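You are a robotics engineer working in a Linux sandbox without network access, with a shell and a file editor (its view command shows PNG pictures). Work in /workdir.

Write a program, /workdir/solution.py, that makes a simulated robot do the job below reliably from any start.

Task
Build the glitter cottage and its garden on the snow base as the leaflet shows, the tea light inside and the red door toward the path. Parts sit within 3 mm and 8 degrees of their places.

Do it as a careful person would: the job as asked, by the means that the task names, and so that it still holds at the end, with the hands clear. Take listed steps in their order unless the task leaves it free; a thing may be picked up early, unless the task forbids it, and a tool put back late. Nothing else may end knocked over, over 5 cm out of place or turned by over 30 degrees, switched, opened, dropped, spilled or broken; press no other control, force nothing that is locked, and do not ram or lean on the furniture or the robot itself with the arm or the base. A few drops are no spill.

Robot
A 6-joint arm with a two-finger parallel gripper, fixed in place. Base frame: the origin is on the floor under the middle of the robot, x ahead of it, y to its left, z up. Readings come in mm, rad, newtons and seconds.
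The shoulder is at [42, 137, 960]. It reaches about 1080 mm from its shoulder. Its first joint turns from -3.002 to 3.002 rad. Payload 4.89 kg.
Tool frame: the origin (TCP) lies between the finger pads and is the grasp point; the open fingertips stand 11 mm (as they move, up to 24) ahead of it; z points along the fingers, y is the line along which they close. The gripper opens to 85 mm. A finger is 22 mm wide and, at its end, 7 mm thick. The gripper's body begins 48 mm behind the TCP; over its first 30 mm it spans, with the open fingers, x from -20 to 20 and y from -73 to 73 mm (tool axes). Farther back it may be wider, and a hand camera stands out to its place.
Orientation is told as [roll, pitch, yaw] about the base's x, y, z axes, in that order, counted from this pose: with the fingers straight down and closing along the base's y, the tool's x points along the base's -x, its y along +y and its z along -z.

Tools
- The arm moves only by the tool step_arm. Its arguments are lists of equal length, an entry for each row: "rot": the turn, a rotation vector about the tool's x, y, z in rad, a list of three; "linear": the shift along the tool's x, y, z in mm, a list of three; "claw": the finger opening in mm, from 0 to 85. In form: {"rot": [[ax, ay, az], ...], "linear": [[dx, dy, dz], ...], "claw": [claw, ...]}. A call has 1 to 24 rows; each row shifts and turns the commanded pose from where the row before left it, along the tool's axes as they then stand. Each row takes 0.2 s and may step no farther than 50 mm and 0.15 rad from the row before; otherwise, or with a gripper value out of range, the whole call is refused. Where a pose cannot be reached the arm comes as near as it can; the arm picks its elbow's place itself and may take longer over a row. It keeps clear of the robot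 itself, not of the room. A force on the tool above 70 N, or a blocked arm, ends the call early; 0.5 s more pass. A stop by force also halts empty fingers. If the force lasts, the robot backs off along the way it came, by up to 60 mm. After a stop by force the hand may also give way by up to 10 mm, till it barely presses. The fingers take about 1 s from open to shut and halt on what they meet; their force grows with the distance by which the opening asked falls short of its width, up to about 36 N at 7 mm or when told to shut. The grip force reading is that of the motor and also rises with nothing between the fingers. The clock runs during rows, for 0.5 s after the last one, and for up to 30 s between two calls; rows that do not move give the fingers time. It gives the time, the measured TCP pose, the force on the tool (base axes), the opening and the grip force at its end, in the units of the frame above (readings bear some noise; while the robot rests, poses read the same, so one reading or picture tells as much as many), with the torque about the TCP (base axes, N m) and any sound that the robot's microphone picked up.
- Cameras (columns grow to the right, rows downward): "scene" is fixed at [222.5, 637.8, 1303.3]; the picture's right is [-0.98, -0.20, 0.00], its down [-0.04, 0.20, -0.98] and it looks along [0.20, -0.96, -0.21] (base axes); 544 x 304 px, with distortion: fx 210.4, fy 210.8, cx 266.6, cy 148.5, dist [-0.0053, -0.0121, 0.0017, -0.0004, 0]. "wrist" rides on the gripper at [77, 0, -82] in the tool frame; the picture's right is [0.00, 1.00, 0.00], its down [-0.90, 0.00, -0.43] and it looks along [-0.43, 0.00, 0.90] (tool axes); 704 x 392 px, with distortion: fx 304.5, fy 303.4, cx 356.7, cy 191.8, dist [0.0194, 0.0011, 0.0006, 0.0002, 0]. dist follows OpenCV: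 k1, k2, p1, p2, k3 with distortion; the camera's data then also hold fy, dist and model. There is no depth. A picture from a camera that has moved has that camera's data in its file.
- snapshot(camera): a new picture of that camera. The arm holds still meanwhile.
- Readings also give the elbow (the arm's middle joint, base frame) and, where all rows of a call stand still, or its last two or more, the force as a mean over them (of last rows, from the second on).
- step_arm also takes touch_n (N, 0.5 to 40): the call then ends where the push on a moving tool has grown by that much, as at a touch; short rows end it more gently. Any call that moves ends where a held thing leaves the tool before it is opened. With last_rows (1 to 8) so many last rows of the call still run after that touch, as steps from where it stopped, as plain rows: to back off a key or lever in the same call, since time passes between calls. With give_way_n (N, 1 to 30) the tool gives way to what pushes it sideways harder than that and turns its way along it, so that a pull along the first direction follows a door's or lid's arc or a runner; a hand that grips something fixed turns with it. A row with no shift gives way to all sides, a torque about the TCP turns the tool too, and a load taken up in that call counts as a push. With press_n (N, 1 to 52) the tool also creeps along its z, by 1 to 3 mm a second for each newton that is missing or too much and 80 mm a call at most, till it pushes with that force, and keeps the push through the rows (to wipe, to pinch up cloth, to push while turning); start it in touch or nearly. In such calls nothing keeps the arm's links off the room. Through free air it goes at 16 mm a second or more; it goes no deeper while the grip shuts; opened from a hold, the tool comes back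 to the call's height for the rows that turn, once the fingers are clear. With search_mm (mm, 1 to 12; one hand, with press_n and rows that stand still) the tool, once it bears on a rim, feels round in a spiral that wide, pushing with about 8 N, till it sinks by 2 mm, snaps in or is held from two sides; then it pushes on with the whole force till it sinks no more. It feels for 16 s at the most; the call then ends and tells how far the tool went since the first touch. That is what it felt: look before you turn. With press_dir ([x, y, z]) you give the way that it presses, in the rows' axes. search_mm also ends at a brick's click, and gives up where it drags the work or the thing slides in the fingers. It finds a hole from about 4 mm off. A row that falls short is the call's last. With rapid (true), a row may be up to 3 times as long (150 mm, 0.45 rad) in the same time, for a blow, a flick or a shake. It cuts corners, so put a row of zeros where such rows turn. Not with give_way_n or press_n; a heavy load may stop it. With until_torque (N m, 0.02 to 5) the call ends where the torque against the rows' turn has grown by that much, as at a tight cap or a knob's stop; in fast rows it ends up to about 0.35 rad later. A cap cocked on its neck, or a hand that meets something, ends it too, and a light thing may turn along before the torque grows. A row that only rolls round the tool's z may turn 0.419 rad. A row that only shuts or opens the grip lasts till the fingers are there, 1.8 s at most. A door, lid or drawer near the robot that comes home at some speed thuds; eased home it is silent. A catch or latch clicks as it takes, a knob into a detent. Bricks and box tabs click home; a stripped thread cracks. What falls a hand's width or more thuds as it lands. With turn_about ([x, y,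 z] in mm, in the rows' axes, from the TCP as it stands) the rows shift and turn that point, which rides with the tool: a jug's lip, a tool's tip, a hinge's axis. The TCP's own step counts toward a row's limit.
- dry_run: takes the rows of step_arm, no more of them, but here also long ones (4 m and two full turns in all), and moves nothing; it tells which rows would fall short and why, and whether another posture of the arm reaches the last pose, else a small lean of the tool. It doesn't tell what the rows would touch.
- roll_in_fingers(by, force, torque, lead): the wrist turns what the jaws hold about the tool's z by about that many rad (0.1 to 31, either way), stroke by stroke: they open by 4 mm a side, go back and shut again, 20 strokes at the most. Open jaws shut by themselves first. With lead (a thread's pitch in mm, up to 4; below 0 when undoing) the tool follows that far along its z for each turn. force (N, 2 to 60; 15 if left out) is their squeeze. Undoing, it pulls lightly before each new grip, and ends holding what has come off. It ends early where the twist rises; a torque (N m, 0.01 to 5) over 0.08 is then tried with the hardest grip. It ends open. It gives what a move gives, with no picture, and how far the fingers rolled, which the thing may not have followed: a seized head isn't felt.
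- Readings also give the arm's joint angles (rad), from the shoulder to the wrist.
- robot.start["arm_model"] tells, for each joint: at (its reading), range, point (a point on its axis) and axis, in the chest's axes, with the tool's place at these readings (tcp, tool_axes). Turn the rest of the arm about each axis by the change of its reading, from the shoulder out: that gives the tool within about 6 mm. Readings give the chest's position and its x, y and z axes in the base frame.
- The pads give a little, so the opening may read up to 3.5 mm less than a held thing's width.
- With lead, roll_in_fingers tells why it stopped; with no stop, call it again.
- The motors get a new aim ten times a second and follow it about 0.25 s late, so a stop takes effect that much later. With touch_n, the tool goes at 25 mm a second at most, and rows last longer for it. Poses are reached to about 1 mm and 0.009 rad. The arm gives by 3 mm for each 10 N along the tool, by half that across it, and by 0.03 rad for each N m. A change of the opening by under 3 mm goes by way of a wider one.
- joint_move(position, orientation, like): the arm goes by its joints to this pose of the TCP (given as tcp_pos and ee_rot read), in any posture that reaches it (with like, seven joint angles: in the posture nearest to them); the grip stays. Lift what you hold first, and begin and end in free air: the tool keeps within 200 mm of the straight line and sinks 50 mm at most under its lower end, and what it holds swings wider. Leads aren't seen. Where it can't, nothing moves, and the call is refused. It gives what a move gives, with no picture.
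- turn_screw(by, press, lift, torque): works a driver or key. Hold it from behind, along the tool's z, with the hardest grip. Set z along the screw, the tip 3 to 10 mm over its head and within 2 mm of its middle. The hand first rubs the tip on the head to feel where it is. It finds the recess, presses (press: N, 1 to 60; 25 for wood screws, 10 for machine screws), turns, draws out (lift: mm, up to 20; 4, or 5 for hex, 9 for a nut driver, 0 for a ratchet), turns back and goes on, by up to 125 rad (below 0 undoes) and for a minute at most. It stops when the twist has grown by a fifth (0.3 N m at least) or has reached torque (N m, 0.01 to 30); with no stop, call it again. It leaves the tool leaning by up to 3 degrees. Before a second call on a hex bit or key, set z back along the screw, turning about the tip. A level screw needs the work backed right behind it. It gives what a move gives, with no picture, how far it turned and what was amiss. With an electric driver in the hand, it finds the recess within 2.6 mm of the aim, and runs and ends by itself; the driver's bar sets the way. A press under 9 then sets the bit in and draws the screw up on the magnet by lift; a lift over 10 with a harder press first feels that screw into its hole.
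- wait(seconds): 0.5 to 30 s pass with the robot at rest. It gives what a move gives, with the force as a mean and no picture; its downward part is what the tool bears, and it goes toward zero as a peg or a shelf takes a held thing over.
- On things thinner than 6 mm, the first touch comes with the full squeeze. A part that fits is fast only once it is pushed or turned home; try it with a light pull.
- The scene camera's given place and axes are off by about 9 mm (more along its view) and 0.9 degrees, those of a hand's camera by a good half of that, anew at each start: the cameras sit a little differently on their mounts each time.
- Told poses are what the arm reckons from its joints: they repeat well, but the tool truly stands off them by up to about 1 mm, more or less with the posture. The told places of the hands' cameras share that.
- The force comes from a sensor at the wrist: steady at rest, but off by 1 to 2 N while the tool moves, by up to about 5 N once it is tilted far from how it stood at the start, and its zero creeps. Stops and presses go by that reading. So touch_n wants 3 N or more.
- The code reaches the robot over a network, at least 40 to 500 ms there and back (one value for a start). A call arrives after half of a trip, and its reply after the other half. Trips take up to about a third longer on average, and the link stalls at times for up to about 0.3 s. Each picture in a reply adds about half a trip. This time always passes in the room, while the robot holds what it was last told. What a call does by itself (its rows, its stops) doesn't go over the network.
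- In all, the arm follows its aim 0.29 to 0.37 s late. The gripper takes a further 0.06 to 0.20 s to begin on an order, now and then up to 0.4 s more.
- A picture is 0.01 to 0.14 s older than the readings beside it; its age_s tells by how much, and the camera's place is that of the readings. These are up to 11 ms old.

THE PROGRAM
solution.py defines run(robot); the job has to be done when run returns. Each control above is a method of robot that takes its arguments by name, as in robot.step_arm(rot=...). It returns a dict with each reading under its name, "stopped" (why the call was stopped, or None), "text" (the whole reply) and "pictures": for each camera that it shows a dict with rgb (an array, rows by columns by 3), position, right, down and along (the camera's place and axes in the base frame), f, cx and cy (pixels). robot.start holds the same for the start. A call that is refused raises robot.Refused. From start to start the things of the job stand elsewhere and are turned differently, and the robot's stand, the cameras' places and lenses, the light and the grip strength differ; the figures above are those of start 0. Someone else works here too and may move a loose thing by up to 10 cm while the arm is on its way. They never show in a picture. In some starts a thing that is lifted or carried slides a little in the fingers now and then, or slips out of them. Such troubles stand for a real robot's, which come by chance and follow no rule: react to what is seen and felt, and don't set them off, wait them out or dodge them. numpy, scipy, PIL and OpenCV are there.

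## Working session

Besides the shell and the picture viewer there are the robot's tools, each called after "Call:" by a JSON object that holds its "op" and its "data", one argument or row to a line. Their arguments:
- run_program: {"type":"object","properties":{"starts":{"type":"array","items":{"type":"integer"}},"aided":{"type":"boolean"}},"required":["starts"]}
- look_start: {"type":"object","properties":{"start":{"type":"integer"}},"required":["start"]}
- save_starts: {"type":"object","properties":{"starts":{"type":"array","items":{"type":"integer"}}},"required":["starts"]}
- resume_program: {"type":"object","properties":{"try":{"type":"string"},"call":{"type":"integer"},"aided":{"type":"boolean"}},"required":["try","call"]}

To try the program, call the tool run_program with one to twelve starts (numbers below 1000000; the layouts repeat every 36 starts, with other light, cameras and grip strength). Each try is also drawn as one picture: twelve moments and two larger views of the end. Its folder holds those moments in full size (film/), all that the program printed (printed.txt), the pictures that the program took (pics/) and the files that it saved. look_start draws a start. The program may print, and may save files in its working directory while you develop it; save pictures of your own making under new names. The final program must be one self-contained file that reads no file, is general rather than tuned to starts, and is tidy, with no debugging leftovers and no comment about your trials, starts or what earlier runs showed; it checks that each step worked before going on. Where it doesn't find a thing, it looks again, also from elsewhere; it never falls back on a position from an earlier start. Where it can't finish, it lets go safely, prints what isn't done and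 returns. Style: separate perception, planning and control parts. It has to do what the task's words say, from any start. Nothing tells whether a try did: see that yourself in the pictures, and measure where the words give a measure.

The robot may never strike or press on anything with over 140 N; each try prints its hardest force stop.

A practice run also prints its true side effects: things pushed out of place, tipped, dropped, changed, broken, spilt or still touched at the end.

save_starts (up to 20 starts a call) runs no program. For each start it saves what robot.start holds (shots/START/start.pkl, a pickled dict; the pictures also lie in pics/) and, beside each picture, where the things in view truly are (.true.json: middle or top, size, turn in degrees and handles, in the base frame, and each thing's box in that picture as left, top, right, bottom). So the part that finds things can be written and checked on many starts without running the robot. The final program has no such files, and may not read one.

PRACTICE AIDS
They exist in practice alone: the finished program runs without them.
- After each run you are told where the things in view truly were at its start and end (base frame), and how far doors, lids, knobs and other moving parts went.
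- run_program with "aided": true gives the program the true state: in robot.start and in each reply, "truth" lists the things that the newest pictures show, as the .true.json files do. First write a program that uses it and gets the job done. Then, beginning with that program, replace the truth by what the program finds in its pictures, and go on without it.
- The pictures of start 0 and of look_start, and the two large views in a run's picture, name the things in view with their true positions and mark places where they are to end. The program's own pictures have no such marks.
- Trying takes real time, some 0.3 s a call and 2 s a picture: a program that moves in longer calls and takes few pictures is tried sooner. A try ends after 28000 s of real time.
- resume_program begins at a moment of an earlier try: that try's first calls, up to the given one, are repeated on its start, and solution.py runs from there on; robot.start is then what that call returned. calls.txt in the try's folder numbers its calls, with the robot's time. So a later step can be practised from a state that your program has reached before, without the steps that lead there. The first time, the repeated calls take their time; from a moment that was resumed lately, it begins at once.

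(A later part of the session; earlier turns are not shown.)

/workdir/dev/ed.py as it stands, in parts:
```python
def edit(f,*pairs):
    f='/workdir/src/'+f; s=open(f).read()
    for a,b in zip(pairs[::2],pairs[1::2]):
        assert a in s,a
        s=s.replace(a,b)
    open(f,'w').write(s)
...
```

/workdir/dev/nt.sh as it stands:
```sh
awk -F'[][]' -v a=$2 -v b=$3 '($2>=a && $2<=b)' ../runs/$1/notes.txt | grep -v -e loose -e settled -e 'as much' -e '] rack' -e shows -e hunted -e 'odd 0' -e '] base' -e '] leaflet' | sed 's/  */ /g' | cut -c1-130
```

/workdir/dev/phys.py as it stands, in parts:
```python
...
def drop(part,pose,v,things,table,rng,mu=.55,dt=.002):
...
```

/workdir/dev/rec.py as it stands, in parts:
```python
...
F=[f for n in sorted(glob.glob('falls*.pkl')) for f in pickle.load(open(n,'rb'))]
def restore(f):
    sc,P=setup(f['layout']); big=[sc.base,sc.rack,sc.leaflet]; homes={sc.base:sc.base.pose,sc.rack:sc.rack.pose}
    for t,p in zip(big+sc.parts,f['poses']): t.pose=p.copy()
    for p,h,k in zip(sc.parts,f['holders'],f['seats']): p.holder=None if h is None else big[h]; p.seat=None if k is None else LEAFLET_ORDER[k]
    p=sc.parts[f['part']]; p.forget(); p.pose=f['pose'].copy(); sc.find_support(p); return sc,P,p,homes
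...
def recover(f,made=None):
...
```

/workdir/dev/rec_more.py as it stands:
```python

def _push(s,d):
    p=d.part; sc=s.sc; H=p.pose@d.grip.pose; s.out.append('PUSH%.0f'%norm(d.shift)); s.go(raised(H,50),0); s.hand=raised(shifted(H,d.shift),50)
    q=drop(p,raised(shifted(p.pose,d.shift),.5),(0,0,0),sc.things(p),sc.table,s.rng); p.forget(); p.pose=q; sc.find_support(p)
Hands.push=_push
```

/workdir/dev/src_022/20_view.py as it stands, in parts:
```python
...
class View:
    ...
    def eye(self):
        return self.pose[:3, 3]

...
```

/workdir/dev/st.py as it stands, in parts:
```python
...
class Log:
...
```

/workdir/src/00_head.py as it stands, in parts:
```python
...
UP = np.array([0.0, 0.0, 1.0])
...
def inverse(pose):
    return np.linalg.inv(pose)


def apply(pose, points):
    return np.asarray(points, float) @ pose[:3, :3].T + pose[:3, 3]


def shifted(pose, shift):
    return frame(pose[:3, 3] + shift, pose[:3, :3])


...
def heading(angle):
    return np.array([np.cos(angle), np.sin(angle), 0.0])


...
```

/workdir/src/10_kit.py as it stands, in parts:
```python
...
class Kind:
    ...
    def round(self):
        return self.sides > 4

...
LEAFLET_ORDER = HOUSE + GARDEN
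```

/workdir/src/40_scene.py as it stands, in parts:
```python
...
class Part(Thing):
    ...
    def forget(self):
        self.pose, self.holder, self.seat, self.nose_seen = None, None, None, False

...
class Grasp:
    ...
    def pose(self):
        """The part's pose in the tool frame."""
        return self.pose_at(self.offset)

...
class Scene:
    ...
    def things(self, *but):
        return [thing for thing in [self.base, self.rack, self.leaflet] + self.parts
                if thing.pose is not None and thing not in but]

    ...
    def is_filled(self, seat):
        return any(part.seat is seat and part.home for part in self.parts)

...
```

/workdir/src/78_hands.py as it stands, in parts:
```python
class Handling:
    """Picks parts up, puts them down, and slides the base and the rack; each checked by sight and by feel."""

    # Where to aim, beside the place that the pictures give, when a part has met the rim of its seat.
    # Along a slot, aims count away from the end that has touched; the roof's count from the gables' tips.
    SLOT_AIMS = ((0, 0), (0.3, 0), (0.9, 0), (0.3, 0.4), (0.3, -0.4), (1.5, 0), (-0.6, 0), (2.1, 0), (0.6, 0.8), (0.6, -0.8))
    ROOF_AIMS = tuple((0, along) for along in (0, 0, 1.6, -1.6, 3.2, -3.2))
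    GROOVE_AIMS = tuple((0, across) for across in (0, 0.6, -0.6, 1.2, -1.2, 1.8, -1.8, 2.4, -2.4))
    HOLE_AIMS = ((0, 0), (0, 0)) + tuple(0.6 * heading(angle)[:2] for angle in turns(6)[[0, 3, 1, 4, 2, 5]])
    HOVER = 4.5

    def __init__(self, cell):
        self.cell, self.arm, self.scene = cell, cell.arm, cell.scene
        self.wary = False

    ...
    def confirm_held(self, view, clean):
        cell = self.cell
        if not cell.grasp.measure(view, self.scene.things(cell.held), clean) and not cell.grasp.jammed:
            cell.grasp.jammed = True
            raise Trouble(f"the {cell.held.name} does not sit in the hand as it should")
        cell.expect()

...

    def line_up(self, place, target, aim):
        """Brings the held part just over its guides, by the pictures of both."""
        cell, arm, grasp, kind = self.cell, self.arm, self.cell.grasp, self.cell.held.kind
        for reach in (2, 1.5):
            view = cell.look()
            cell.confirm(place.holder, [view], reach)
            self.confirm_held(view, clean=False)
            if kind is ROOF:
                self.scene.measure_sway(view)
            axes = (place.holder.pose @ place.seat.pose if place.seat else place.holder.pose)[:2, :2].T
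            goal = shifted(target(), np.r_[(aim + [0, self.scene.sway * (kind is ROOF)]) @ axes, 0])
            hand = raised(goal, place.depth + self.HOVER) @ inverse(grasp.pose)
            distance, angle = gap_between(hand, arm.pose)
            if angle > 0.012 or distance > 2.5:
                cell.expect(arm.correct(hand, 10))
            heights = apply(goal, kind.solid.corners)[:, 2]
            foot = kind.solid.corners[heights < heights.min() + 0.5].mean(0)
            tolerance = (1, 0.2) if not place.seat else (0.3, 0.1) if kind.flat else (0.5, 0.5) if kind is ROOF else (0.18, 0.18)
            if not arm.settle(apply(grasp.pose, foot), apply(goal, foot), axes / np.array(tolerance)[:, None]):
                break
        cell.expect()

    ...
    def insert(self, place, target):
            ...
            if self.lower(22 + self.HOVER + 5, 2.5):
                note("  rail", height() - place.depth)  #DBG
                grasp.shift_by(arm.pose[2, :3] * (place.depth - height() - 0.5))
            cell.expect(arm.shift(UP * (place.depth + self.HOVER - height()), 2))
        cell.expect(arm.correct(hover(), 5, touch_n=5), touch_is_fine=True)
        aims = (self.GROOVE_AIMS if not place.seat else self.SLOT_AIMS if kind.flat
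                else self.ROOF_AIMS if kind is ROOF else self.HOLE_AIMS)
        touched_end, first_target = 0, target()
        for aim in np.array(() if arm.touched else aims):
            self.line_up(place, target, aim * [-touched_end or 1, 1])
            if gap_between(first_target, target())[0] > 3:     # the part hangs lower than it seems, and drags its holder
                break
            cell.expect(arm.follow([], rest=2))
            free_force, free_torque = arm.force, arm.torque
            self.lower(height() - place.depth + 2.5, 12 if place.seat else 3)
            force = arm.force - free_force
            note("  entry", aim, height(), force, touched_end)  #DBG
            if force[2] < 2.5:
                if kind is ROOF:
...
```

```bash
cd /workdir/dev; export OMP_NUM_THREADS=1; cat > t90.py <<'E'
"""falls from over the seat, with a sideways kick"""
import rec
from rec import *
rng=np.random.default_rng(int(sys.argv[1])); OUT=[]
ids=[i for i,f in enumerate(F) if f['part']>=2]
for k in range(int(sys.argv[2])):
    f=dict(F[rng.choice(ids)]); f['pose']=np.eye(4); sc,P,p,homes=restore(f); p.forget()
    seat=next(s for s in LEAFLET_ORDER if not sc.is_filled(s))
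    if seat.kind is not p.kind: continue
    a=rng.uniform(0,6.28); start=shifted(sc.base.pose@seat.pose,UP*(seat.depth+rng.uniform(8,45)))
    q=drop(p,start,heading(a)*rng.uniform(100,450),sc.things(p),sc.table,rng)
    if q is None: continue
    f['pose']=q; OUT.append(f); pickle.dump(OUT,open('hov%s.pkl'%sys.argv[1],'wb'))
    print(len(OUT)-1,f['layout'],apply(inverse(sc.base.pose)@q,p.solid.centre).round(),recover(f),flush=True)
E
(timeout 1500 python3 t90.py 1 120 > h1.log 2>&1 &) ; sh nt.sh 031_start138 112 318 | grep -v -e "rim .0. 0. 0" | head -130
```

```text
[114] refit rack (0.40 -3.34 -0.53 | -5 3 -1) 0.77 314.95
[114] refit window gable (-0.04 0.44 0.23 | 5 -1 1) 0.73 116.19
[117] refit window gable (0.27 -0.21 0.08 | -1 -4 -3) 0.65 266.42
[118] gripped 2.70 37.80 [-0.09 -0.2 0.01] (-0.06 -0.20 -0.25 | -1 0 0)
[119] held [ 0.24 0.54 0.34 -4.78 -3.67 -4.91] 0.94 70.66
[121] rim [0. 1.5 0. ] 1.01
[121] held [ 0.22 0.6 0.31 -3.91 -1.93 -6.13] 0.85 79.54
[121] refit rack (0.25 0.41 0.66 | 1 -0 -1) 0.86 393.70
[124] refit snow base (-0.17 0.54 0.05 | 0 -3 -1) 1.00 447.10
[124] rim [0. 1. 0.] 0.00
[124] held [ 0.23 0.28 0.03 1.23 -1.2 4.44] 0.93 75.85
[126] refit snow base (0.14 -0.21 -0.31 | 1 1 1) 1.00 439.17
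[126] rim [0. 1. 0.] 0.00
[126] held [ 0.17 0.25 0.2 1.66 10.22 5.49] 0.92 76.85
[131] refit snow base (-0.11 0.07 0.07 | 0 0 -0) 1.00 439.38
[131] rim [0. 1. 0.] 0.00
[131] held [ 0.23 0.26 -0.04 1.43 15.66 4.19] 0.93 76.72
[135] entry [0. 0.] 9.55 [0.36 0.61 4.45] 0
[135] JAM
[137] refit snow base (-0.16 0.10 0.45 | -1 -1 -1) 0.99 439.31
[137] rim [0. 1. 0.] 0.00
[137] held [ 0.19 0.31 0.14 2.64 11.71 3.38] 0.96 76.18
[139] entry [0.3 0. ] 9.35 [ 0.27 -0.39 4.53] 1.00
[139] JAM
[141] refit snow base (0.07 -0.28 -0.17 | -0 0 1) 1.00 442.23
[141] rim [0. 0.5 0. ] 0.00
[141] held [0.17 0.32 0.23 2.8 9.88 3.27] 0.96 76.06
[153] refit snow base (-0.20 0.44 0.00 | -0 -0 0) 0.99 445.82
[153] rim [0. 1. 0.] 0.00
[153] held [ 0.08 0.34 0.22 1.35 11.04 2.38] 0.93 81.33
[162] entry [0.9 0. ] 8.95 [-1.55 0.03 4.32] 1.00
[162] JAM
[164] refit snow base (0.21 -0.40 0.16 | -0 0 0) 0.98 463.63
[164] rim [0. 1.5 0. ] 0.09
[164] held [ 0.23 0.3 -0.01 8.67 -0.69 6.37] 0.82 72.90
[172] refit snow base (0.09 0.31 -0.25 | 0 -0 0) 1.00 441.93
[172] rim [0. 1. 0.] 0.00
[172] held [ 0.2 0.29 0.13 2.25 11.51 3.75] 0.94 76.82
[178] entry [0.3 0.4] 9.34 [0.51 0.07 4.96] 1.00
[178] JAM
[180] refit snow base (-0.08 -0.05 0.05 | 1 -1 -1) 0.98 458.06
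[180] rim [0. 0.5 0. ] 0.00
[180] held [0.12 0.38 0.29 5.59 9.06 2.46] 0.88 74.65
[189] refit snow base (0.12 0.09 -0.01 | 0 -0 -0) 0.99 439.61
[189] rim [0. 0.5 0. ] 0.00
[189] held [0.15 0.25 0.29 1.72 8.1 5.13] 0.87 76.76
[192] entry [ 0.3 -0.4] 9.45 [-0.1 0.47 4.15] 1.00
[192] JAM
[194] refit snow base (-0.08 0.02 0.18 | 0 1 0) 1.00 437.93
[194] rim [0. 1. 0.] 0.00
[194] held [0.19 0.27 0.11 1.32 8.1 4.25] 0.92 79.24
[196] refit snow base (-0.12 -0.21 -0.17 | 0 0 -0) 1.00 448.86
[196] rim [0. 1. 0.] 0.00
[196] held [ 0.25 0.33 -0.01 3.43 0.04 3.37] 0.95 74.88
[203] entry [1.5 0. ] 9.52 [-0.22 0.87 3.99] 1.00
[203] JAM
[205] refit snow base (0.29 -0.11 -0.02 | -1 0 1) 1.00 436.19
[205] rim [0. 1. 0.] 0.00
[205] held [0.16 0.25 0.01 1.74 0.96 5.49] 0.90 75.72
[212] refit snow base (-0.14 0.19 -0.00 | 1 -0 -0) 0.99 443.70
[212] rim [0. 1. 0.] 0.00
[212] held [ 0.36 0.25 -0.01 1.29 -2.62 5.48] 0.92 76.46
[220] entry [-0.6 0. ] 9.35 [-0.09 0.05 5.12] 1.00
[220] JAM
[222] refit snow base (-0.00 0.32 0.03 | 1 -1 0) 0.99 443.52
[222] rim [0. 0.5 0. ] 0.00
[222] held [ 0.29 0.26 -0.04 2.31 -1.48 5.13] 0.93 76.05
[227] refit snow base (-0.17 -0.21 -0.03 | -0 0 -1) 1.00 441.52
[227] rim [0. 1. 0.] 0.00
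[227] held [ 0.28 0.23 0.06 1.58 -0.27 6.14] 0.90 75.91
[232] entry [2.1 0. ] 9.33 [-1.47 0.81 3.29] 1.00
[232] JAM
[234] refit snow base (-0.00 -0.00 -0.05 | -1 -0 0) 0.98 453.70
[234] rim [0. 0.5 0. ] 0.00
[234] held [ 0.28 0.27 0.05 2.25 -0.19 5.29] 0.93 75.65
[242] refit snow base (0.30 0.01 0.19 | 0 -0 0) 0.98 463.34
[242] rim [0. 1. 0.] 0.00
[242] held [0.3 0.25 0.01 8.54 5.24 7.9 ] 0.78 72.49
[244] entry [0.6 0.8] 8.41 [-1.24 -0.11 2.62] 1.00
[244] JAM
[246] refit snow base (-0.09 -0.22 -0.09 | 0 1 -0) 0.98 466.88
[246] rim [0. 0.5 0. ] 0.00
[246] held [ 0.26 0.22 0.08 7.76 10.64 8.17] 0.84 72.79
[253] refit snow base (0.13 0.00 0.05 | -0 -0 0) 1.00 443.52
[253] rim [0. 1. 0.] 0.00
[253] held [0.25 0.25 0.03 1.89 1.4 5.42] 0.91 76.45
[255] entry [ 0.6 -0.8] 9.36 [-0.18 0.58 4.27] 1.00
[255] JAM
[257] TROUBLE the window gable does not go into its place 
[257] plan window gable 0.47 0.25 3 [763.82 169.27 756.39]
[262] refit rack (-1.30 -0.71 -0.37 | -3 0 0) 0.79 373.12
[262] rim [ 0. -5.5 0. ] 8.47
[262] SLID [ 0.16 0.56 5.57 -3.91 -1.78 -4.91]
[262] held [ 0.17 0.53 5.79 -3.62 -0.64 -4.44] 0.96 79.53
[264] rail -0.10
[267] refit rack (0.05 -0.00 0.15 | -0 -2 1) 0.77 351.68
[267] rim [0. 0.5 0. ] 0.00
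[267] held [ 0.09 0.38 6.12 -5.37 -1.53 -0.18] 0.99 79.28
[269] entry [0. 0.] 8.63 [-0.05 -0.3 0.27] 0
[270] down -0.98 [0.41 0.58 2.8 ]
[273] refit rack (0.04 0.02 -0.20 | -0 1 -1) 0.76 425.21
[273] refit window gable (-1.73 -0.62 0.21 | 40 -2 -3) 0.70 121.71
[273] seated (-1.77 -0.62 -1.94 | 36 48 -4)
[273] plan window gable 0.84 0.00 3 seat
[275] refit rack (0.16 0.06 -0.00 | -0 0 2) 0.76 404.36
[275] refit window gable (-0.39 0.50 0.25 | 6 -0 1) 0.78 94.29
[279] refit window gable (-0.09 0.21 0.21 | 2 -0 1) 0.72 205.60
[280] gripped 2.70 37.50 [-0.81 -0.47 -0.56] (-0.15 -0.36 -0.30 | -0 5 4)
[281] held [ 0.08 0.46 0.23 -4.71 -4.63 -2.53] 0.94 78.88
[283] held [ 0.48 0.46 0.44 -4.63 -11.81 -2.23] 0.87 78.83
[283] refit rack (-0.31 -0.40 0.23 | -0 -1 0) 0.81 337.50
[288] refit snow base (-0.16 0.09 -0.06 | -0 -1 0) 1.00 447.04
[288] held [ 0.08 0.34 0.1 2.33 -4.5 3.21] 0.93 75.65
[290] refit snow base (0.08 -0.05 0.12 | -1 -0 1) 0.98 463.82
[290] held [0.12 0.36 0.28 6.25 9.59 3.4 ] 0.84 73.88
[298] refit snow base (0.11 -0.03 -0.21 | 0 0 -0) 1.00 440.53
[298] held [0.54 0.31 0.17 0.9 6.22 1.36] 0.94 81.00
[300] entry [0. 0.] 9.56 [ 0.23 -0.47 4.35] 0
[300] JAM
[302] refit snow base (-0.17 0.06 0.11 | -0 -0 -1) 1.00 440.01
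[302] held [ 0.47 0.25 0.45 1.52 -0.37 4.44] 0.90 76.55
[307] refit snow base (-0.00 0.08 -0.15 | -0 -0 -0) 1.00 441.87
[307] held [ 0.49 0.23 0.36 1.4 -2.87 5.16] 0.88 76.42
[311] entry [0.3 0. ] 9.42 [-0.59 0.04 4.94] 1.00
[311] JAM
[313] refit snow base (0.02 -0.18 0.40 | -0 -0 1) 1.00 442.48
[313] held [0.2 0.22 0.01 1.41 1.11 5.35] 0.88 76.44
[318] refit snow base (-0.04 0.02 -0.11 | 0 -0 -0) 1.00 440.45
[318] held [ 0.48 0.22 0.41 1.2 -2.63 5.09] 0.89 76.42
```

```bash
cd /workdir/dev; cat > t91.py <<'E'
import re,glob,numpy as np
np.set_printoptions(precision=2,suppress=True,linewidth=150)
H={'window gable':84,'door gable':84,'side wall':48,'fence':26}
D=[]
for f in sorted(glob.glob('../runs/02[5-8]_start*/notes.txt')+glob.glob('../runs/03*_start*/notes.txt')):
    G=[]; cur=None
    for l in open(f):
        m=re.match(r'\[(\d+)\]\s+(.*)',l)
        if not m: continue
        n,t=int(m[1]),m[2]
        p=re.match(r'plan (window gable|door gable|side wall|fence) [\d.]+ ([\d.]+) 3 seat',t)
        if t.startswith('plan') or t.startswith('TROUBLE'): cur=None
        if p: cur=dict(name=p[1],pitch=float(p[2]),r=[],jams=0,n=n,slid=0); G.append(cur)
        if cur and t.startswith('held'): cur['r'].append([float(x) for x in re.findall(r'-?\d+\.?\d*',t)[:7]])
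        if cur and t.startswith('JAM'): cur['jams']+=1
        if cur and t.startswith('SLID'): cur['slid']=1
    G=[g for g in G if len(g['r'])>=4]
    for g in G:
        r=np.array(g['r']); a=np.radians(g['pitch']); g['v']=np.c_[r[:,1],r[:,3],r[:,5]]; g['run']=f[8:20]
    ref=np.median([g['v'][k] for g in G for k in (0,1,2,3)],0)
    for g in G: g['d']=g['v']-ref; D.append(g)
    if '138' in f:
        print('ref',ref)
        for g in G: print(g['name'],g['jams'],g['v'][:4].round(1).tolist())
for name in H:
    A=[g for g in D if g['name']==name and g['pitch']<1 and not g['slid']]
    def fy(d): return np.c_[d[:,0]-d[:,1]*H[name]/1e3,d[:,2]]
    print(name,len(A),'jams',sum(g['jams']>0 for g in A))
    for lab,fn in (('0',lambda d:d[0]),('1',lambda d:d[1]),('2',lambda d:d[2]),('hover',lambda d:d[3]),('med3',lambda d:np.median(d[:3],0)),('med4',lambda d:np.median(d[:4],0)),('med all',lambda d:np.median(d[:5],0))):
        e=abs(fy(np.array([fn(g['d']) for g in A]))); print('  ',lab,np.percentile(e,50,axis=0),np.percentile(e,90,axis=0),e.max(0))
for g in D:
    if g['jams']: print(g['run'],g['n'],g['name'],g['pitch'],g['jams'],g['d'][:4].round(1).tolist())
E
python3 t91.py; cat h1.log
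```

```text
ref [0.34 0.61 3.14]
window gable 10 [[0.5, -4.8, -4.9], [0.6, -3.9, -6.1], [0.3, 1.2, 4.4], [0.2, 1.7, 5.5]]
window gable 2 [[0.5, -4.7, -2.5], [0.5, -4.6, -2.2], [0.3, 2.3, 3.2], [0.4, 6.2, 3.4]]
door gable 0 [[0.4, -3.1, -2.8], [0.4, -3.4, -1.4], [0.3, 2.2, 4.7], [0.3, 1.3, 3.1]]
side wall 0 [[0.8, -2.3, -7.7], [0.7, -3.1, -6.0], [0.3, 0.8, 4.6], [0.3, 3.1, 5.2]]
side wall 0 [[0.7, -3.4, -4.8], [0.3, -2.1, 3.3], [0.8, -1.4, -8.0], [0.8, -1.7, -9.2]]
fence 0 [[0.3, 2.0, 4.2], [0.2, 0.9, 4.8], [0.3, 4.0, 4.5], [0.6, -5.9, -1.0]]
fence 0 [[0.3, 1.9, 3.2], [0.2, 0.9, 4.5], [0.2, 1.4, 5.7], [0.3, 0.5, 2.8]]
window gable 21 jams 2
   0 [0.22 1.11] [0.57 5.67] [0.66 9.74]
   1 [0.14 0.8 ] [0.52 5.37] [0.65 9.27]
   2 [0.14 0.94] [0.65 5.59] [1.19 8.59]
   hover [0.18 1.08] [0.45 2.35] [0.59 6.04]
   med3 [0.13 0.84] [0.5  5.37] [0.59 8.05]
   med4 [0.15 0.7 ] [0.24 2.67] [0.38 3.48]
   med all [0.11 0.67] [0.23 1.78] [0.48 3.85]
door gable 28 jams 3
   0 [0.15 1.55] [0.41 6.04] [0.8  7.43]
   1 [0.11 1.23] [0.4  3.94] [0.79 6.76]
   2 [0.15 1.  ] [0.73 5.09] [ 0.9  13.06]
   hover [0.14 0.74] [0.7  5.88] [1.22 7.04]
   med3 [0.08 1.2 ] [0.36 4.69] [0.64 6.23]
   med4 [0.14 1.  ] [0.34 3.26] [0.69 6.38]
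   med all [0.09 0.68] [0.38 3.56] [0.64 6.52]
side wall 82 jams 0
   0 [0.06 0.45] [0.2  1.88] [ 0.56 10.83]
   1 [0.06 0.71] [0.16 2.64] [0.7  9.13]
   2 [0.05 0.59] [0.13 3.03] [ 0.53 11.15]
   hover [0.05 0.59] [0.13 2.74] [ 0.6  12.34]
   med3 [0.04 0.42] [0.12 1.96] [0.5  9.13]
   med4 [0.04 0.41] [0.12 1.9 ] [0.51 9.57]
   med all [0.04 0.44] [0.11 1.91] [ 0.55 11.13]
fence 80 jams 1
   0 [0.04 0.92] [0.13 3.08] [0.54 8.63]
   1 [0.04 1.  ] [0.12 2.95] [0.36 5.94]
   2 [0.04 1.06] [0.22 3.63] [0.81 7.74]
   hover [0.06 1.11] [0.21 4.21] [0.46 6.35]
   med3 [0.03 1.  ] [0.13 2.82] [0.27 7.48]
   med4 [0.04 1.04] [0.16 2.65] [0.22 6.42]
   med all [0.04 1.02] [0.16 3.46] [0.29 6.69]
026_start108 106 door gable 0.0 3 [[-0.0, -2.1, 0.9], [0.0, -3.0, -1.0], [0.0, -2.4, -0.3], [-0.0, -1.0, 0.3]]
027_start116 718 fence 0.0 1 [[-0.1, 0.2, 3.3], [-0.2, 3.1, 2.8], [0.1, 1.2, -1.3], [-0.1, 4.3, 3.5]]
030_start128 109 door gable 0.0 8 [[-0.2, 1.0, -5.6], [-0.1, 6.4, -6.8], [-0.1, 7.2, -5.2], [-0.1, 8.0, -6.2]]
030_start128 272 door gable 0.94 10 [[-0.4, -7.6, -7.4], [-0.2, 7.6, -4.5], [-0.3, -8.2, -6.2], [-0.2, -4.1, -6.5]]
030_start132 100 window gable 40.0 2 [[0.0, -0.5, -1.6], [0.1, -1.3, -2.4], [-0.0, -1.6, -0.3], [-0.1, -1.2, 0.5]]
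030_start132 181 door gable 40.0 1 [[0.0, -1.0, 0.2], [0.0, -1.4, -1.7], [0.0, -0.7, -1.5], [0.0, -0.1, -1.1]]
031_start138 111 window gable 0.0 10 [[0.2, -5.4, -8.0], [0.3, -4.5, -9.3], [-0.1, 0.6, 1.3], [-0.1, 1.0, 2.4]]
031_start138 273 window gable 0.0 2 [[0.1, -5.3, -5.7], [0.1, -5.2, -5.4], [0.0, 1.7, 0.1], [0.0, 5.6, 0.3]]
0 17 [-36.  31.  63.] side wall a88 z47 r836 0s 2>0S
1 18 [ 60. -21.  10.] green tree a104 z14 r641 7s 64>40Tb6 10>10S
2 34 [-37. -39.   7.] lantern a91 z14 r784 3s 61>30T 10>10S
3 11 [ 75. -19.  26.] snowman a0 z13 r728 2s 20>20S
4 15 [  48. -120.  -12.] fence a0 z0 r716 2s E35>56R 70>20S
5 24 [-37. -46.   3.] door gable a0 z13 r873 2s E0>0T E35>56R 50>40S
```

```bash
cd /workdir/dev; cat > e.py <<'E'
from ed import *
edit('78_hands.py',
'''    SLOT_AIMS = ((0, 0), (0.3, 0), (0.9, 0), (0.3, 0.4), (0.3, -0.4), (1.5, 0), (-0.6, 0), (2.1, 0), (0.6, 0.8), (0.6, -0.8))
''','''    SLOT_AIMS = ((0, 0), (0.3, 0), (0.9, 0), (0.3, 0), (0.3, 0.4), (0.3, -0.4), (1.5, 0), (-0.6, 0), (2.1, 0),
                 (0.6, 0.8), (0.6, -0.8))
''',
'''    def line_up(self, place, target, aim):
''','''    def line_up(self, place, target, aim, trust_view):
''',
'''            self.confirm_held(view, clean=False)
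''','''            self.confirm_held(view, clean=trust_view)
''',
'''        for aim in np.array(() if arm.touched else aims):
            self.line_up(place, target, aim * [-touched_end or 1, 1])
''','''        for misses, aim in enumerate(np.array(() if arm.touched else aims)):
            if misses == 3:
                grasp.readings.clear()      # the earlier pictures may have misled
            self.line_up(place, target, aim * [-touched_end or 1, 1], trust_view=misses >= 3)
''')
E
python3 e.py; sh nt.sh 031_start136 266 330 | head -60; echo; sh nt.sh 031_start140 398 430 | head -40; cat h1.log | tail -n +7
```

```text
[285] entry [0. 0.] 18.01 [ 0.35 -1.72 -8.39] 0
[286] down 17.80 [ 0.15 -1.52 -10.39]
[286] JAM
[288] refit snow base (0.14 -0.11 0.63 | -1 -7 10) 0.66 288.36
[288] held [ 0.81 0.21 -0.24 -0.53 1.06 0.34] 0.12 52.48
[289] TROUBLE the green tree does not sit in the hand as it should 
[289] plan green tree 1.69 9.85 25 [ 828.92 -142.67 749.93]
[292] held [ 0.67 -0.27 -0.11 -7.29 0.31 0.61] 0.24 53.10
[292] odd 108.93
[297] refit green tree (1.11 -0.13 0.28 | 1 1 0) 0.80 55.07
[297] seated (1.11 -0.13 0.28 | 1 1 0)
[297] plan green tree 1.52 10.00 25 seat
[299] refit green tree (0.10 -0.17 0.09 | 2 1 0) 0.79 63.11
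[304] refit green tree (-0.43 0.01 0.26 | -0 0 0) 0.75 151.07
[305] gripped 25.20 35.90 [0.72 0.54 0.9 ] (-0.65 -0.17 0.22 | 3 -0 5)
[306] held [ 0.64 0.2 -0.09 6.56 -5.12 0.26] 0.75 60.08
[308] held [ 0.62 0.11 -0.07 0.01 -3.62 0.19] 0.70 60.09
[311] refit snow base (1.26 -0.68 -0.20 | 1 5 -6) 0.97 302.68
[311] held [ 0.63 0.14 -0.01 1.83 -3.12 0.31] 0.68 60.07
[313] refit snow base (-0.06 0.31 -0.26 | -1 0 0) 0.98 265.32
[313] held [ 0.64 0.18 -0.1 0.14 -2.54 1.1 ] 0.67 60.08
[318] refit snow base (0.07 -0.31 0.03 | -0 0 -0) 0.97 262.95
[318] held [ 0.64 0.16 -0.08 1.68 -3.09 1.26] 0.64 60.08
[322] entry [0. 0.] 5.00 [-0.8 -0.34 0.38] 0
[323] down 0.60 [-1.19 -0.3 3.87]
[326] refit snow base (0.18 0.37 -0.12 | 0 1 0) 0.97 286.79
[326] refit green tree (-0.25 0.36 0.50 | 4 15 -1) 0.75 53.88
[326] seated (-0.25 0.36 0.50 | 4 15 -1)
[326] == green tree 703.70
[326] plan green tree 1.44 10.00 25 seat
[329] refit green tree (-0.12 0.45 0.45 | -0 1 -0) 0.78 63.26

[399] refit snow base (0.12 -0.22 -0.24 | -1 -0 -0) 0.98 389.32
[399] refit lantern (-0.07 0.11 0.38 | -5 -0 0) 0.93 48.57
[399] seated (-0.07 0.11 0.38 | -5 -0 0)
[399] == snowman 914.40
[401] refit snowman (1.33 1.09 -0.26 | -1 -1 -0) 0.80 82.21
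[401] nose -42.00 0.59 0.00
[401] plan snowman 1.34 0.00 27 seat
[404] refit snowman (0.13 -0.04 -0.04 | 0 0 0) 0.87 97.90
[407] refit snowman (0.01 -0.07 0.41 | 1 1 -0) 0.86 221.27
[408] gripped 26.80 39.50 [0.15 0. 0.49] (-0.23 -0.33 0.09 | -4 4 -5)
[409] held [ 0.04 0.02 -0.13 3.63 5.16 -0.59] 0.85 103.50
[411] kept 0.85 103.51 slid 0.85 -0.13 0.08
[411] held [ 0.11 0.03 -0.18 3.23 4.92 -0.71] 0.85 103.01
[413] refit snow base (-0.11 -0.89 -0.10 | -2 2 1) 0.97 257.27
[413] kept 0.34 94.92 slid 0.85 46.80 1.99
[413] SLID [-1.05 0.21 -0.93 39.31 7.87 0.72]
[413] held [-0.93 0.17 -1.01 41.13 2.95 1.45] 0.85 90.42
[415] refit snow base (0.23 0.32 -0.03 | -0 0 -0) 0.95 212.09
[415] kept 0.81 90.41 slid 0.81 -0.00 0.15
[415] held [-0.97 0.1 -0.97 43.56 3.08 0.29] 0.81 90.41
[418] refit snow base (-0.04 -0.25 0.06 | -0 0 0) 0.97 216.17
[418] kept 0.83 90.41 slid 0.83 -0.06 0.18
[418] held [-0.98 0.1 -0.96 43.66 3.28 -0.36] 0.83 90.41
[422] entry [0. 0.] 5.27 [-0.14 0.16 0.35] 0
[423] down 0.07 [-0.35 0.43 3.68]
[426] refit snow base (0.17 0.45 0.22 | 0 -1 -1) 0.97 229.18
[426] refit snowman (0.50 -0.53 -0.03 | -1 -4 -1) 0.77 84.25
[426] seated (0.50 -0.53 -0.03 | -1 -4 -1)
[426] == fence 969.00
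[426] plan fence 3.91 0.00 3 seat
[429] refit rack (-0.38 3.39 0.35 | -1 8 5) 0.89 473.02
[429] refit fence (-0.68 -1.08 0.22 | -27 -2 -0) 0.95 90.55
6 11 [   1. -133.   -3.] cream tree a104 z0 r605 2s 44>60T 10>10S
7 27 [-13.  17.  89.] roof a17 z54 r758 3s 17>0S NOROUTEL01
8 29 [ -56. -116.  -12.] fence a0 z0 r844 2s E35>55R 60>27R fenc0>0S 0>0S
9 15 [-59. -97.   4.] cream tree a120 z-0 r739 2s 40>10T 60>30T 10>10S
10 26 [ 50. -88.  -3.] fence a30 z0 r617 6s E50>20T E45>45R 0>0S
```

```bash
cd /workdir/dev; awk -F'[][]' '($2>=236 && $2<=289)' ../runs/031_start136/notes.txt | sed 's/  */ /g' | cut -c1-130; export OMP_NUM_THREADS=1; python3 - <<'E'
from st import *
L=Log('031_start136')
for i in range(248,288):
    n,a,r=L.R.log[i-1][:3]; print(i,n,np.round(r['tcp_pos'],1),r['contact_force'],r['opening'],(r['stopped'] or '')[:40])
print([k for k in L.S if 236<k<295])
E
```

```text
[236] square [ 0.05 -1.92 7.87] [ 0.82 -0.15 -0.04]
[237] square [ 0.13 -0.38 7.96] [ 0.62 -0.25 -0.11]
[238] down 0.08 [ 0.3 -0.93 2.68]
[241] refit snow base (0.17 0.56 -0.11 | 1 0 1) 0.99 189.79
[241] refit roof (-0.18 0.52 0.11 | -1 11 -5) 0.87 184.00
[241] seated (-0.18 0.52 0.11 | -1 11 -5)
[241] == green tree 538.10
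[241] plan green tree 1.53 10.00 25 seat
[244] refit green tree (-0.61 0.30 0.21 | 0 1 -0) 0.82 62.91
[244] odd 0.00
[246] settled 1 [0.1 0.11]
[248] refit green tree (-0.13 -0.13 0.25 | -1 -0 -0) 0.75 153.14
[249] gripped 25.20 30.50 [0.93 0.32 0.85] (-0.57 -0.02 0.29 | -0 -1 0)
[250] held [ 0.65 0.14 -0.01 1.22 -7.22 1.2 ] 0.69 60.06
[252] held [ 0.64 0.16 -0.02 1.37 -2.55 2. ] 0.75 60.08
[255] refit snow base (-0.18 -0.56 0.19 | 3 -2 -0) 0.97 306.48
[255] held [ 0.65 0.17 0.12 1.89 -1.21 1.77] 0.75 60.06
[255] odd 0.00
[257] refit snow base (-0.21 -0.03 -0.12 | -1 0 -0) 0.98 260.39
[257] held [ 0.68 0.19 -0.01 0.53 -2.9 1.84] 0.71 60.07
[258] settled 1 [-0.17 -0.07]
[259] refit snow base (0.12 -0.02 -0.08 | -0 0 -0) 0.98 260.54
[259] held [ 0.71 0.17 -0.06 0.63 -2.13 1.64] 0.67 60.07
[283] settled 23 [-0.4 0.34]
[285] !! stopped in row 9: the force on the tool changed by as much as was asked; the commanded pose now lies on the row's line, a
[285] entry [0. 0.] 18.01 [ 0.35 -1.72 -8.39] 0
[286] !! stopped in row 6: the force on the tool changed by as much as was asked; the commanded pose now lies on the row's line, a
[286] down 17.80 [ 0.15 -1.52 -10.39]
[286] JAM
[288] refit snow base (0.14 -0.11 0.63 | -1 -7 10) 0.66 288.36
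[288] held [ 0.81 0.21 -0.24 -0.53 1.06 0.34] 0.12 52.48
[289] TROUBLE the green tree does not sit in the hand as it should 
[289] plan green tree 1.69 9.85 25 [ 828.92 -142.67 749.93]Traceback (most recent call last):
  File "<stdin>", line 4, in <module>
KeyError: 'tcp_pos'
```

```bash
cd /workdir; grep -c . dev/h1.log; grep FAIL dev/h1.log; tail -5 dev/h1.log; cat src/70_arm*
```

```text
17
12 26 [-64. -32.  10.] green tree a104 z14 r675 5s 54>50Tb6 10>10S
13 29 [-144.  -23.   -4.] green tree a104 z0 r896 10s 34>20Tb3 30>60T gree10>10S 10>10S
14 30 [ -80. -101.    3.] cream tree a118 z-0 r702 4s 58>30T 50>40T 10>10S
15 12 [-52.  24.  40.] side wall a61 z12 r765 1s E36>55R 0>0S
16 3 [89. 36.  1.] side wall a0 z14 r732 2s E35>55R 0>0S


# =============================================================================
# Control
# =============================================================================

class Arm:
    """Moves the arm through lists of poses, and takes pictures."""

    def __init__(self, robot):
        self.robot = robot
        self.reply = robot.start
        self.aim = self.pose
        self.claw = WIDE_OPEN
        picture = robot.start["pictures"]["wrist"]
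        self.mount = inverse(self.pose) @ told_camera(picture)
        self.view = View(picture, self.pose, self.mount, self.opening)

    @property
    def pose(self):
        return told_pose(self.reply)

    @property
    def opening(self):
        return self.reply["opening"]

    @property
    def force(self):
        return np.array(self.reply.get("mean force", self.reply["contact_force"]))

    @property
    def torque(self):
        """In N mm, about the TCP."""
        return 1000 * np.array(self.reply["torque"])

    @property
    def holding(self):
        return self.reply["finger_force"] > 4 and self.opening > max(self.claw, 0.7) + 0.5

    @property
    def touched(self):
        """Whether the last move ended at a light touch."""
        return "as much as was asked" in (self.reply["stopped"] or "")

    def follow(self, poses, rest=1, **options):
        """Goes through the poses and rests. Tells why it was stopped, or None."""
        poses = list(poses) + [poses[-1] if len(poses) else self.aim] * rest
        for first in range(0, len(poses), 24):
            batch = poses[first:first + 24]
            rows = np.array([as_six(inverse(a) @ b) for a, b in zip([self.aim] + batch, batch)])
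            try:
                self.reply = self.robot.step_arm(rot=rows[:, 3:].tolist(), linear=rows[:, :3].tolist(),
                                                 claw=[self.claw] * len(batch), **options)
            except self.robot.Refused as refusal:
                return f"a move was refused: {refusal}"
            distance, angle = gap_between(batch[-1], self.pose)
            astray = distance > 10 or angle > 0.06
            self.aim = self.pose if self.reply["stopped"] or astray else batch[-1]
            if self.reply["stopped"] or astray:
                return self.reply["stopped"] or "the arm fell short"
        return None

    def shift(self, shift, step=20.0, **options):
        return self.follow(line_of_poses(self.aim, shifted(self.aim, shift), step), **options)

    def correct(self, goal, step=20.0, **options):
        """Goes straight to a goal, allowing for how far the arm now stands off its aim."""
        aim = frame(self.aim[:3, 3] + goal[:3, 3] - self.pose[:3, 3], goal[:3, :3] @ self.pose[:3, :3].T @ self.aim[:3, :3])
        return self.follow(line_of_poses(self.aim, aim, step), **options)

    def settle(self, point, goal, tolerance):
        """Brings a point of the tool over a goal, more finely than the arm's smallest step.

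        A correction of less than a millimetre is ignored by the arm, but after a small detour along
        one axis it lands anew on that axis. tolerance is a matrix that maps errors (x, y) to a size of 1.
        Gives the number of moves that it took.
        """
        bias = np.zeros((2, 2))
        for attempt in range(24):
            error = (apply(self.pose, point) - goal)[:2]
            if norm(tolerance @ error) < 1 + attempt / 20:
                break
            radial = unit(self.pose[:2, 3])
            axes = np.array([radial, [-radial[1], radial[0]]])
            parts = axes @ error
            axis = np.argmax(norm(axes @ tolerance.T) * abs(parts))
            bias[axis] += 1
            way = np.r_[axes[axis], 0]
            end = shifted(self.aim, -way * parts[axis] / (1 if abs(parts[axis]) > 0.8 else 1 + bias[axis, 0] / 2))
            detour = shifted(end, way * (3 + 0.37 * (attempt % 5)))
            if self.follow([detour, detour, end], rest=1):
                break
        note("   settled", attempt, error)  #DBG
        return attempt

    def grip(self, claw):
        self.claw = float(np.clip(claw, 0, WIDE_OPEN))
        self.follow([], rest=3)

    def picture(self):
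        picture = self.robot.snapshot(camera="wrist")["pictures"]["wrist"]
        self.view = View(picture, self.pose, self.mount, self.opening, self.view)
        return self.view
```

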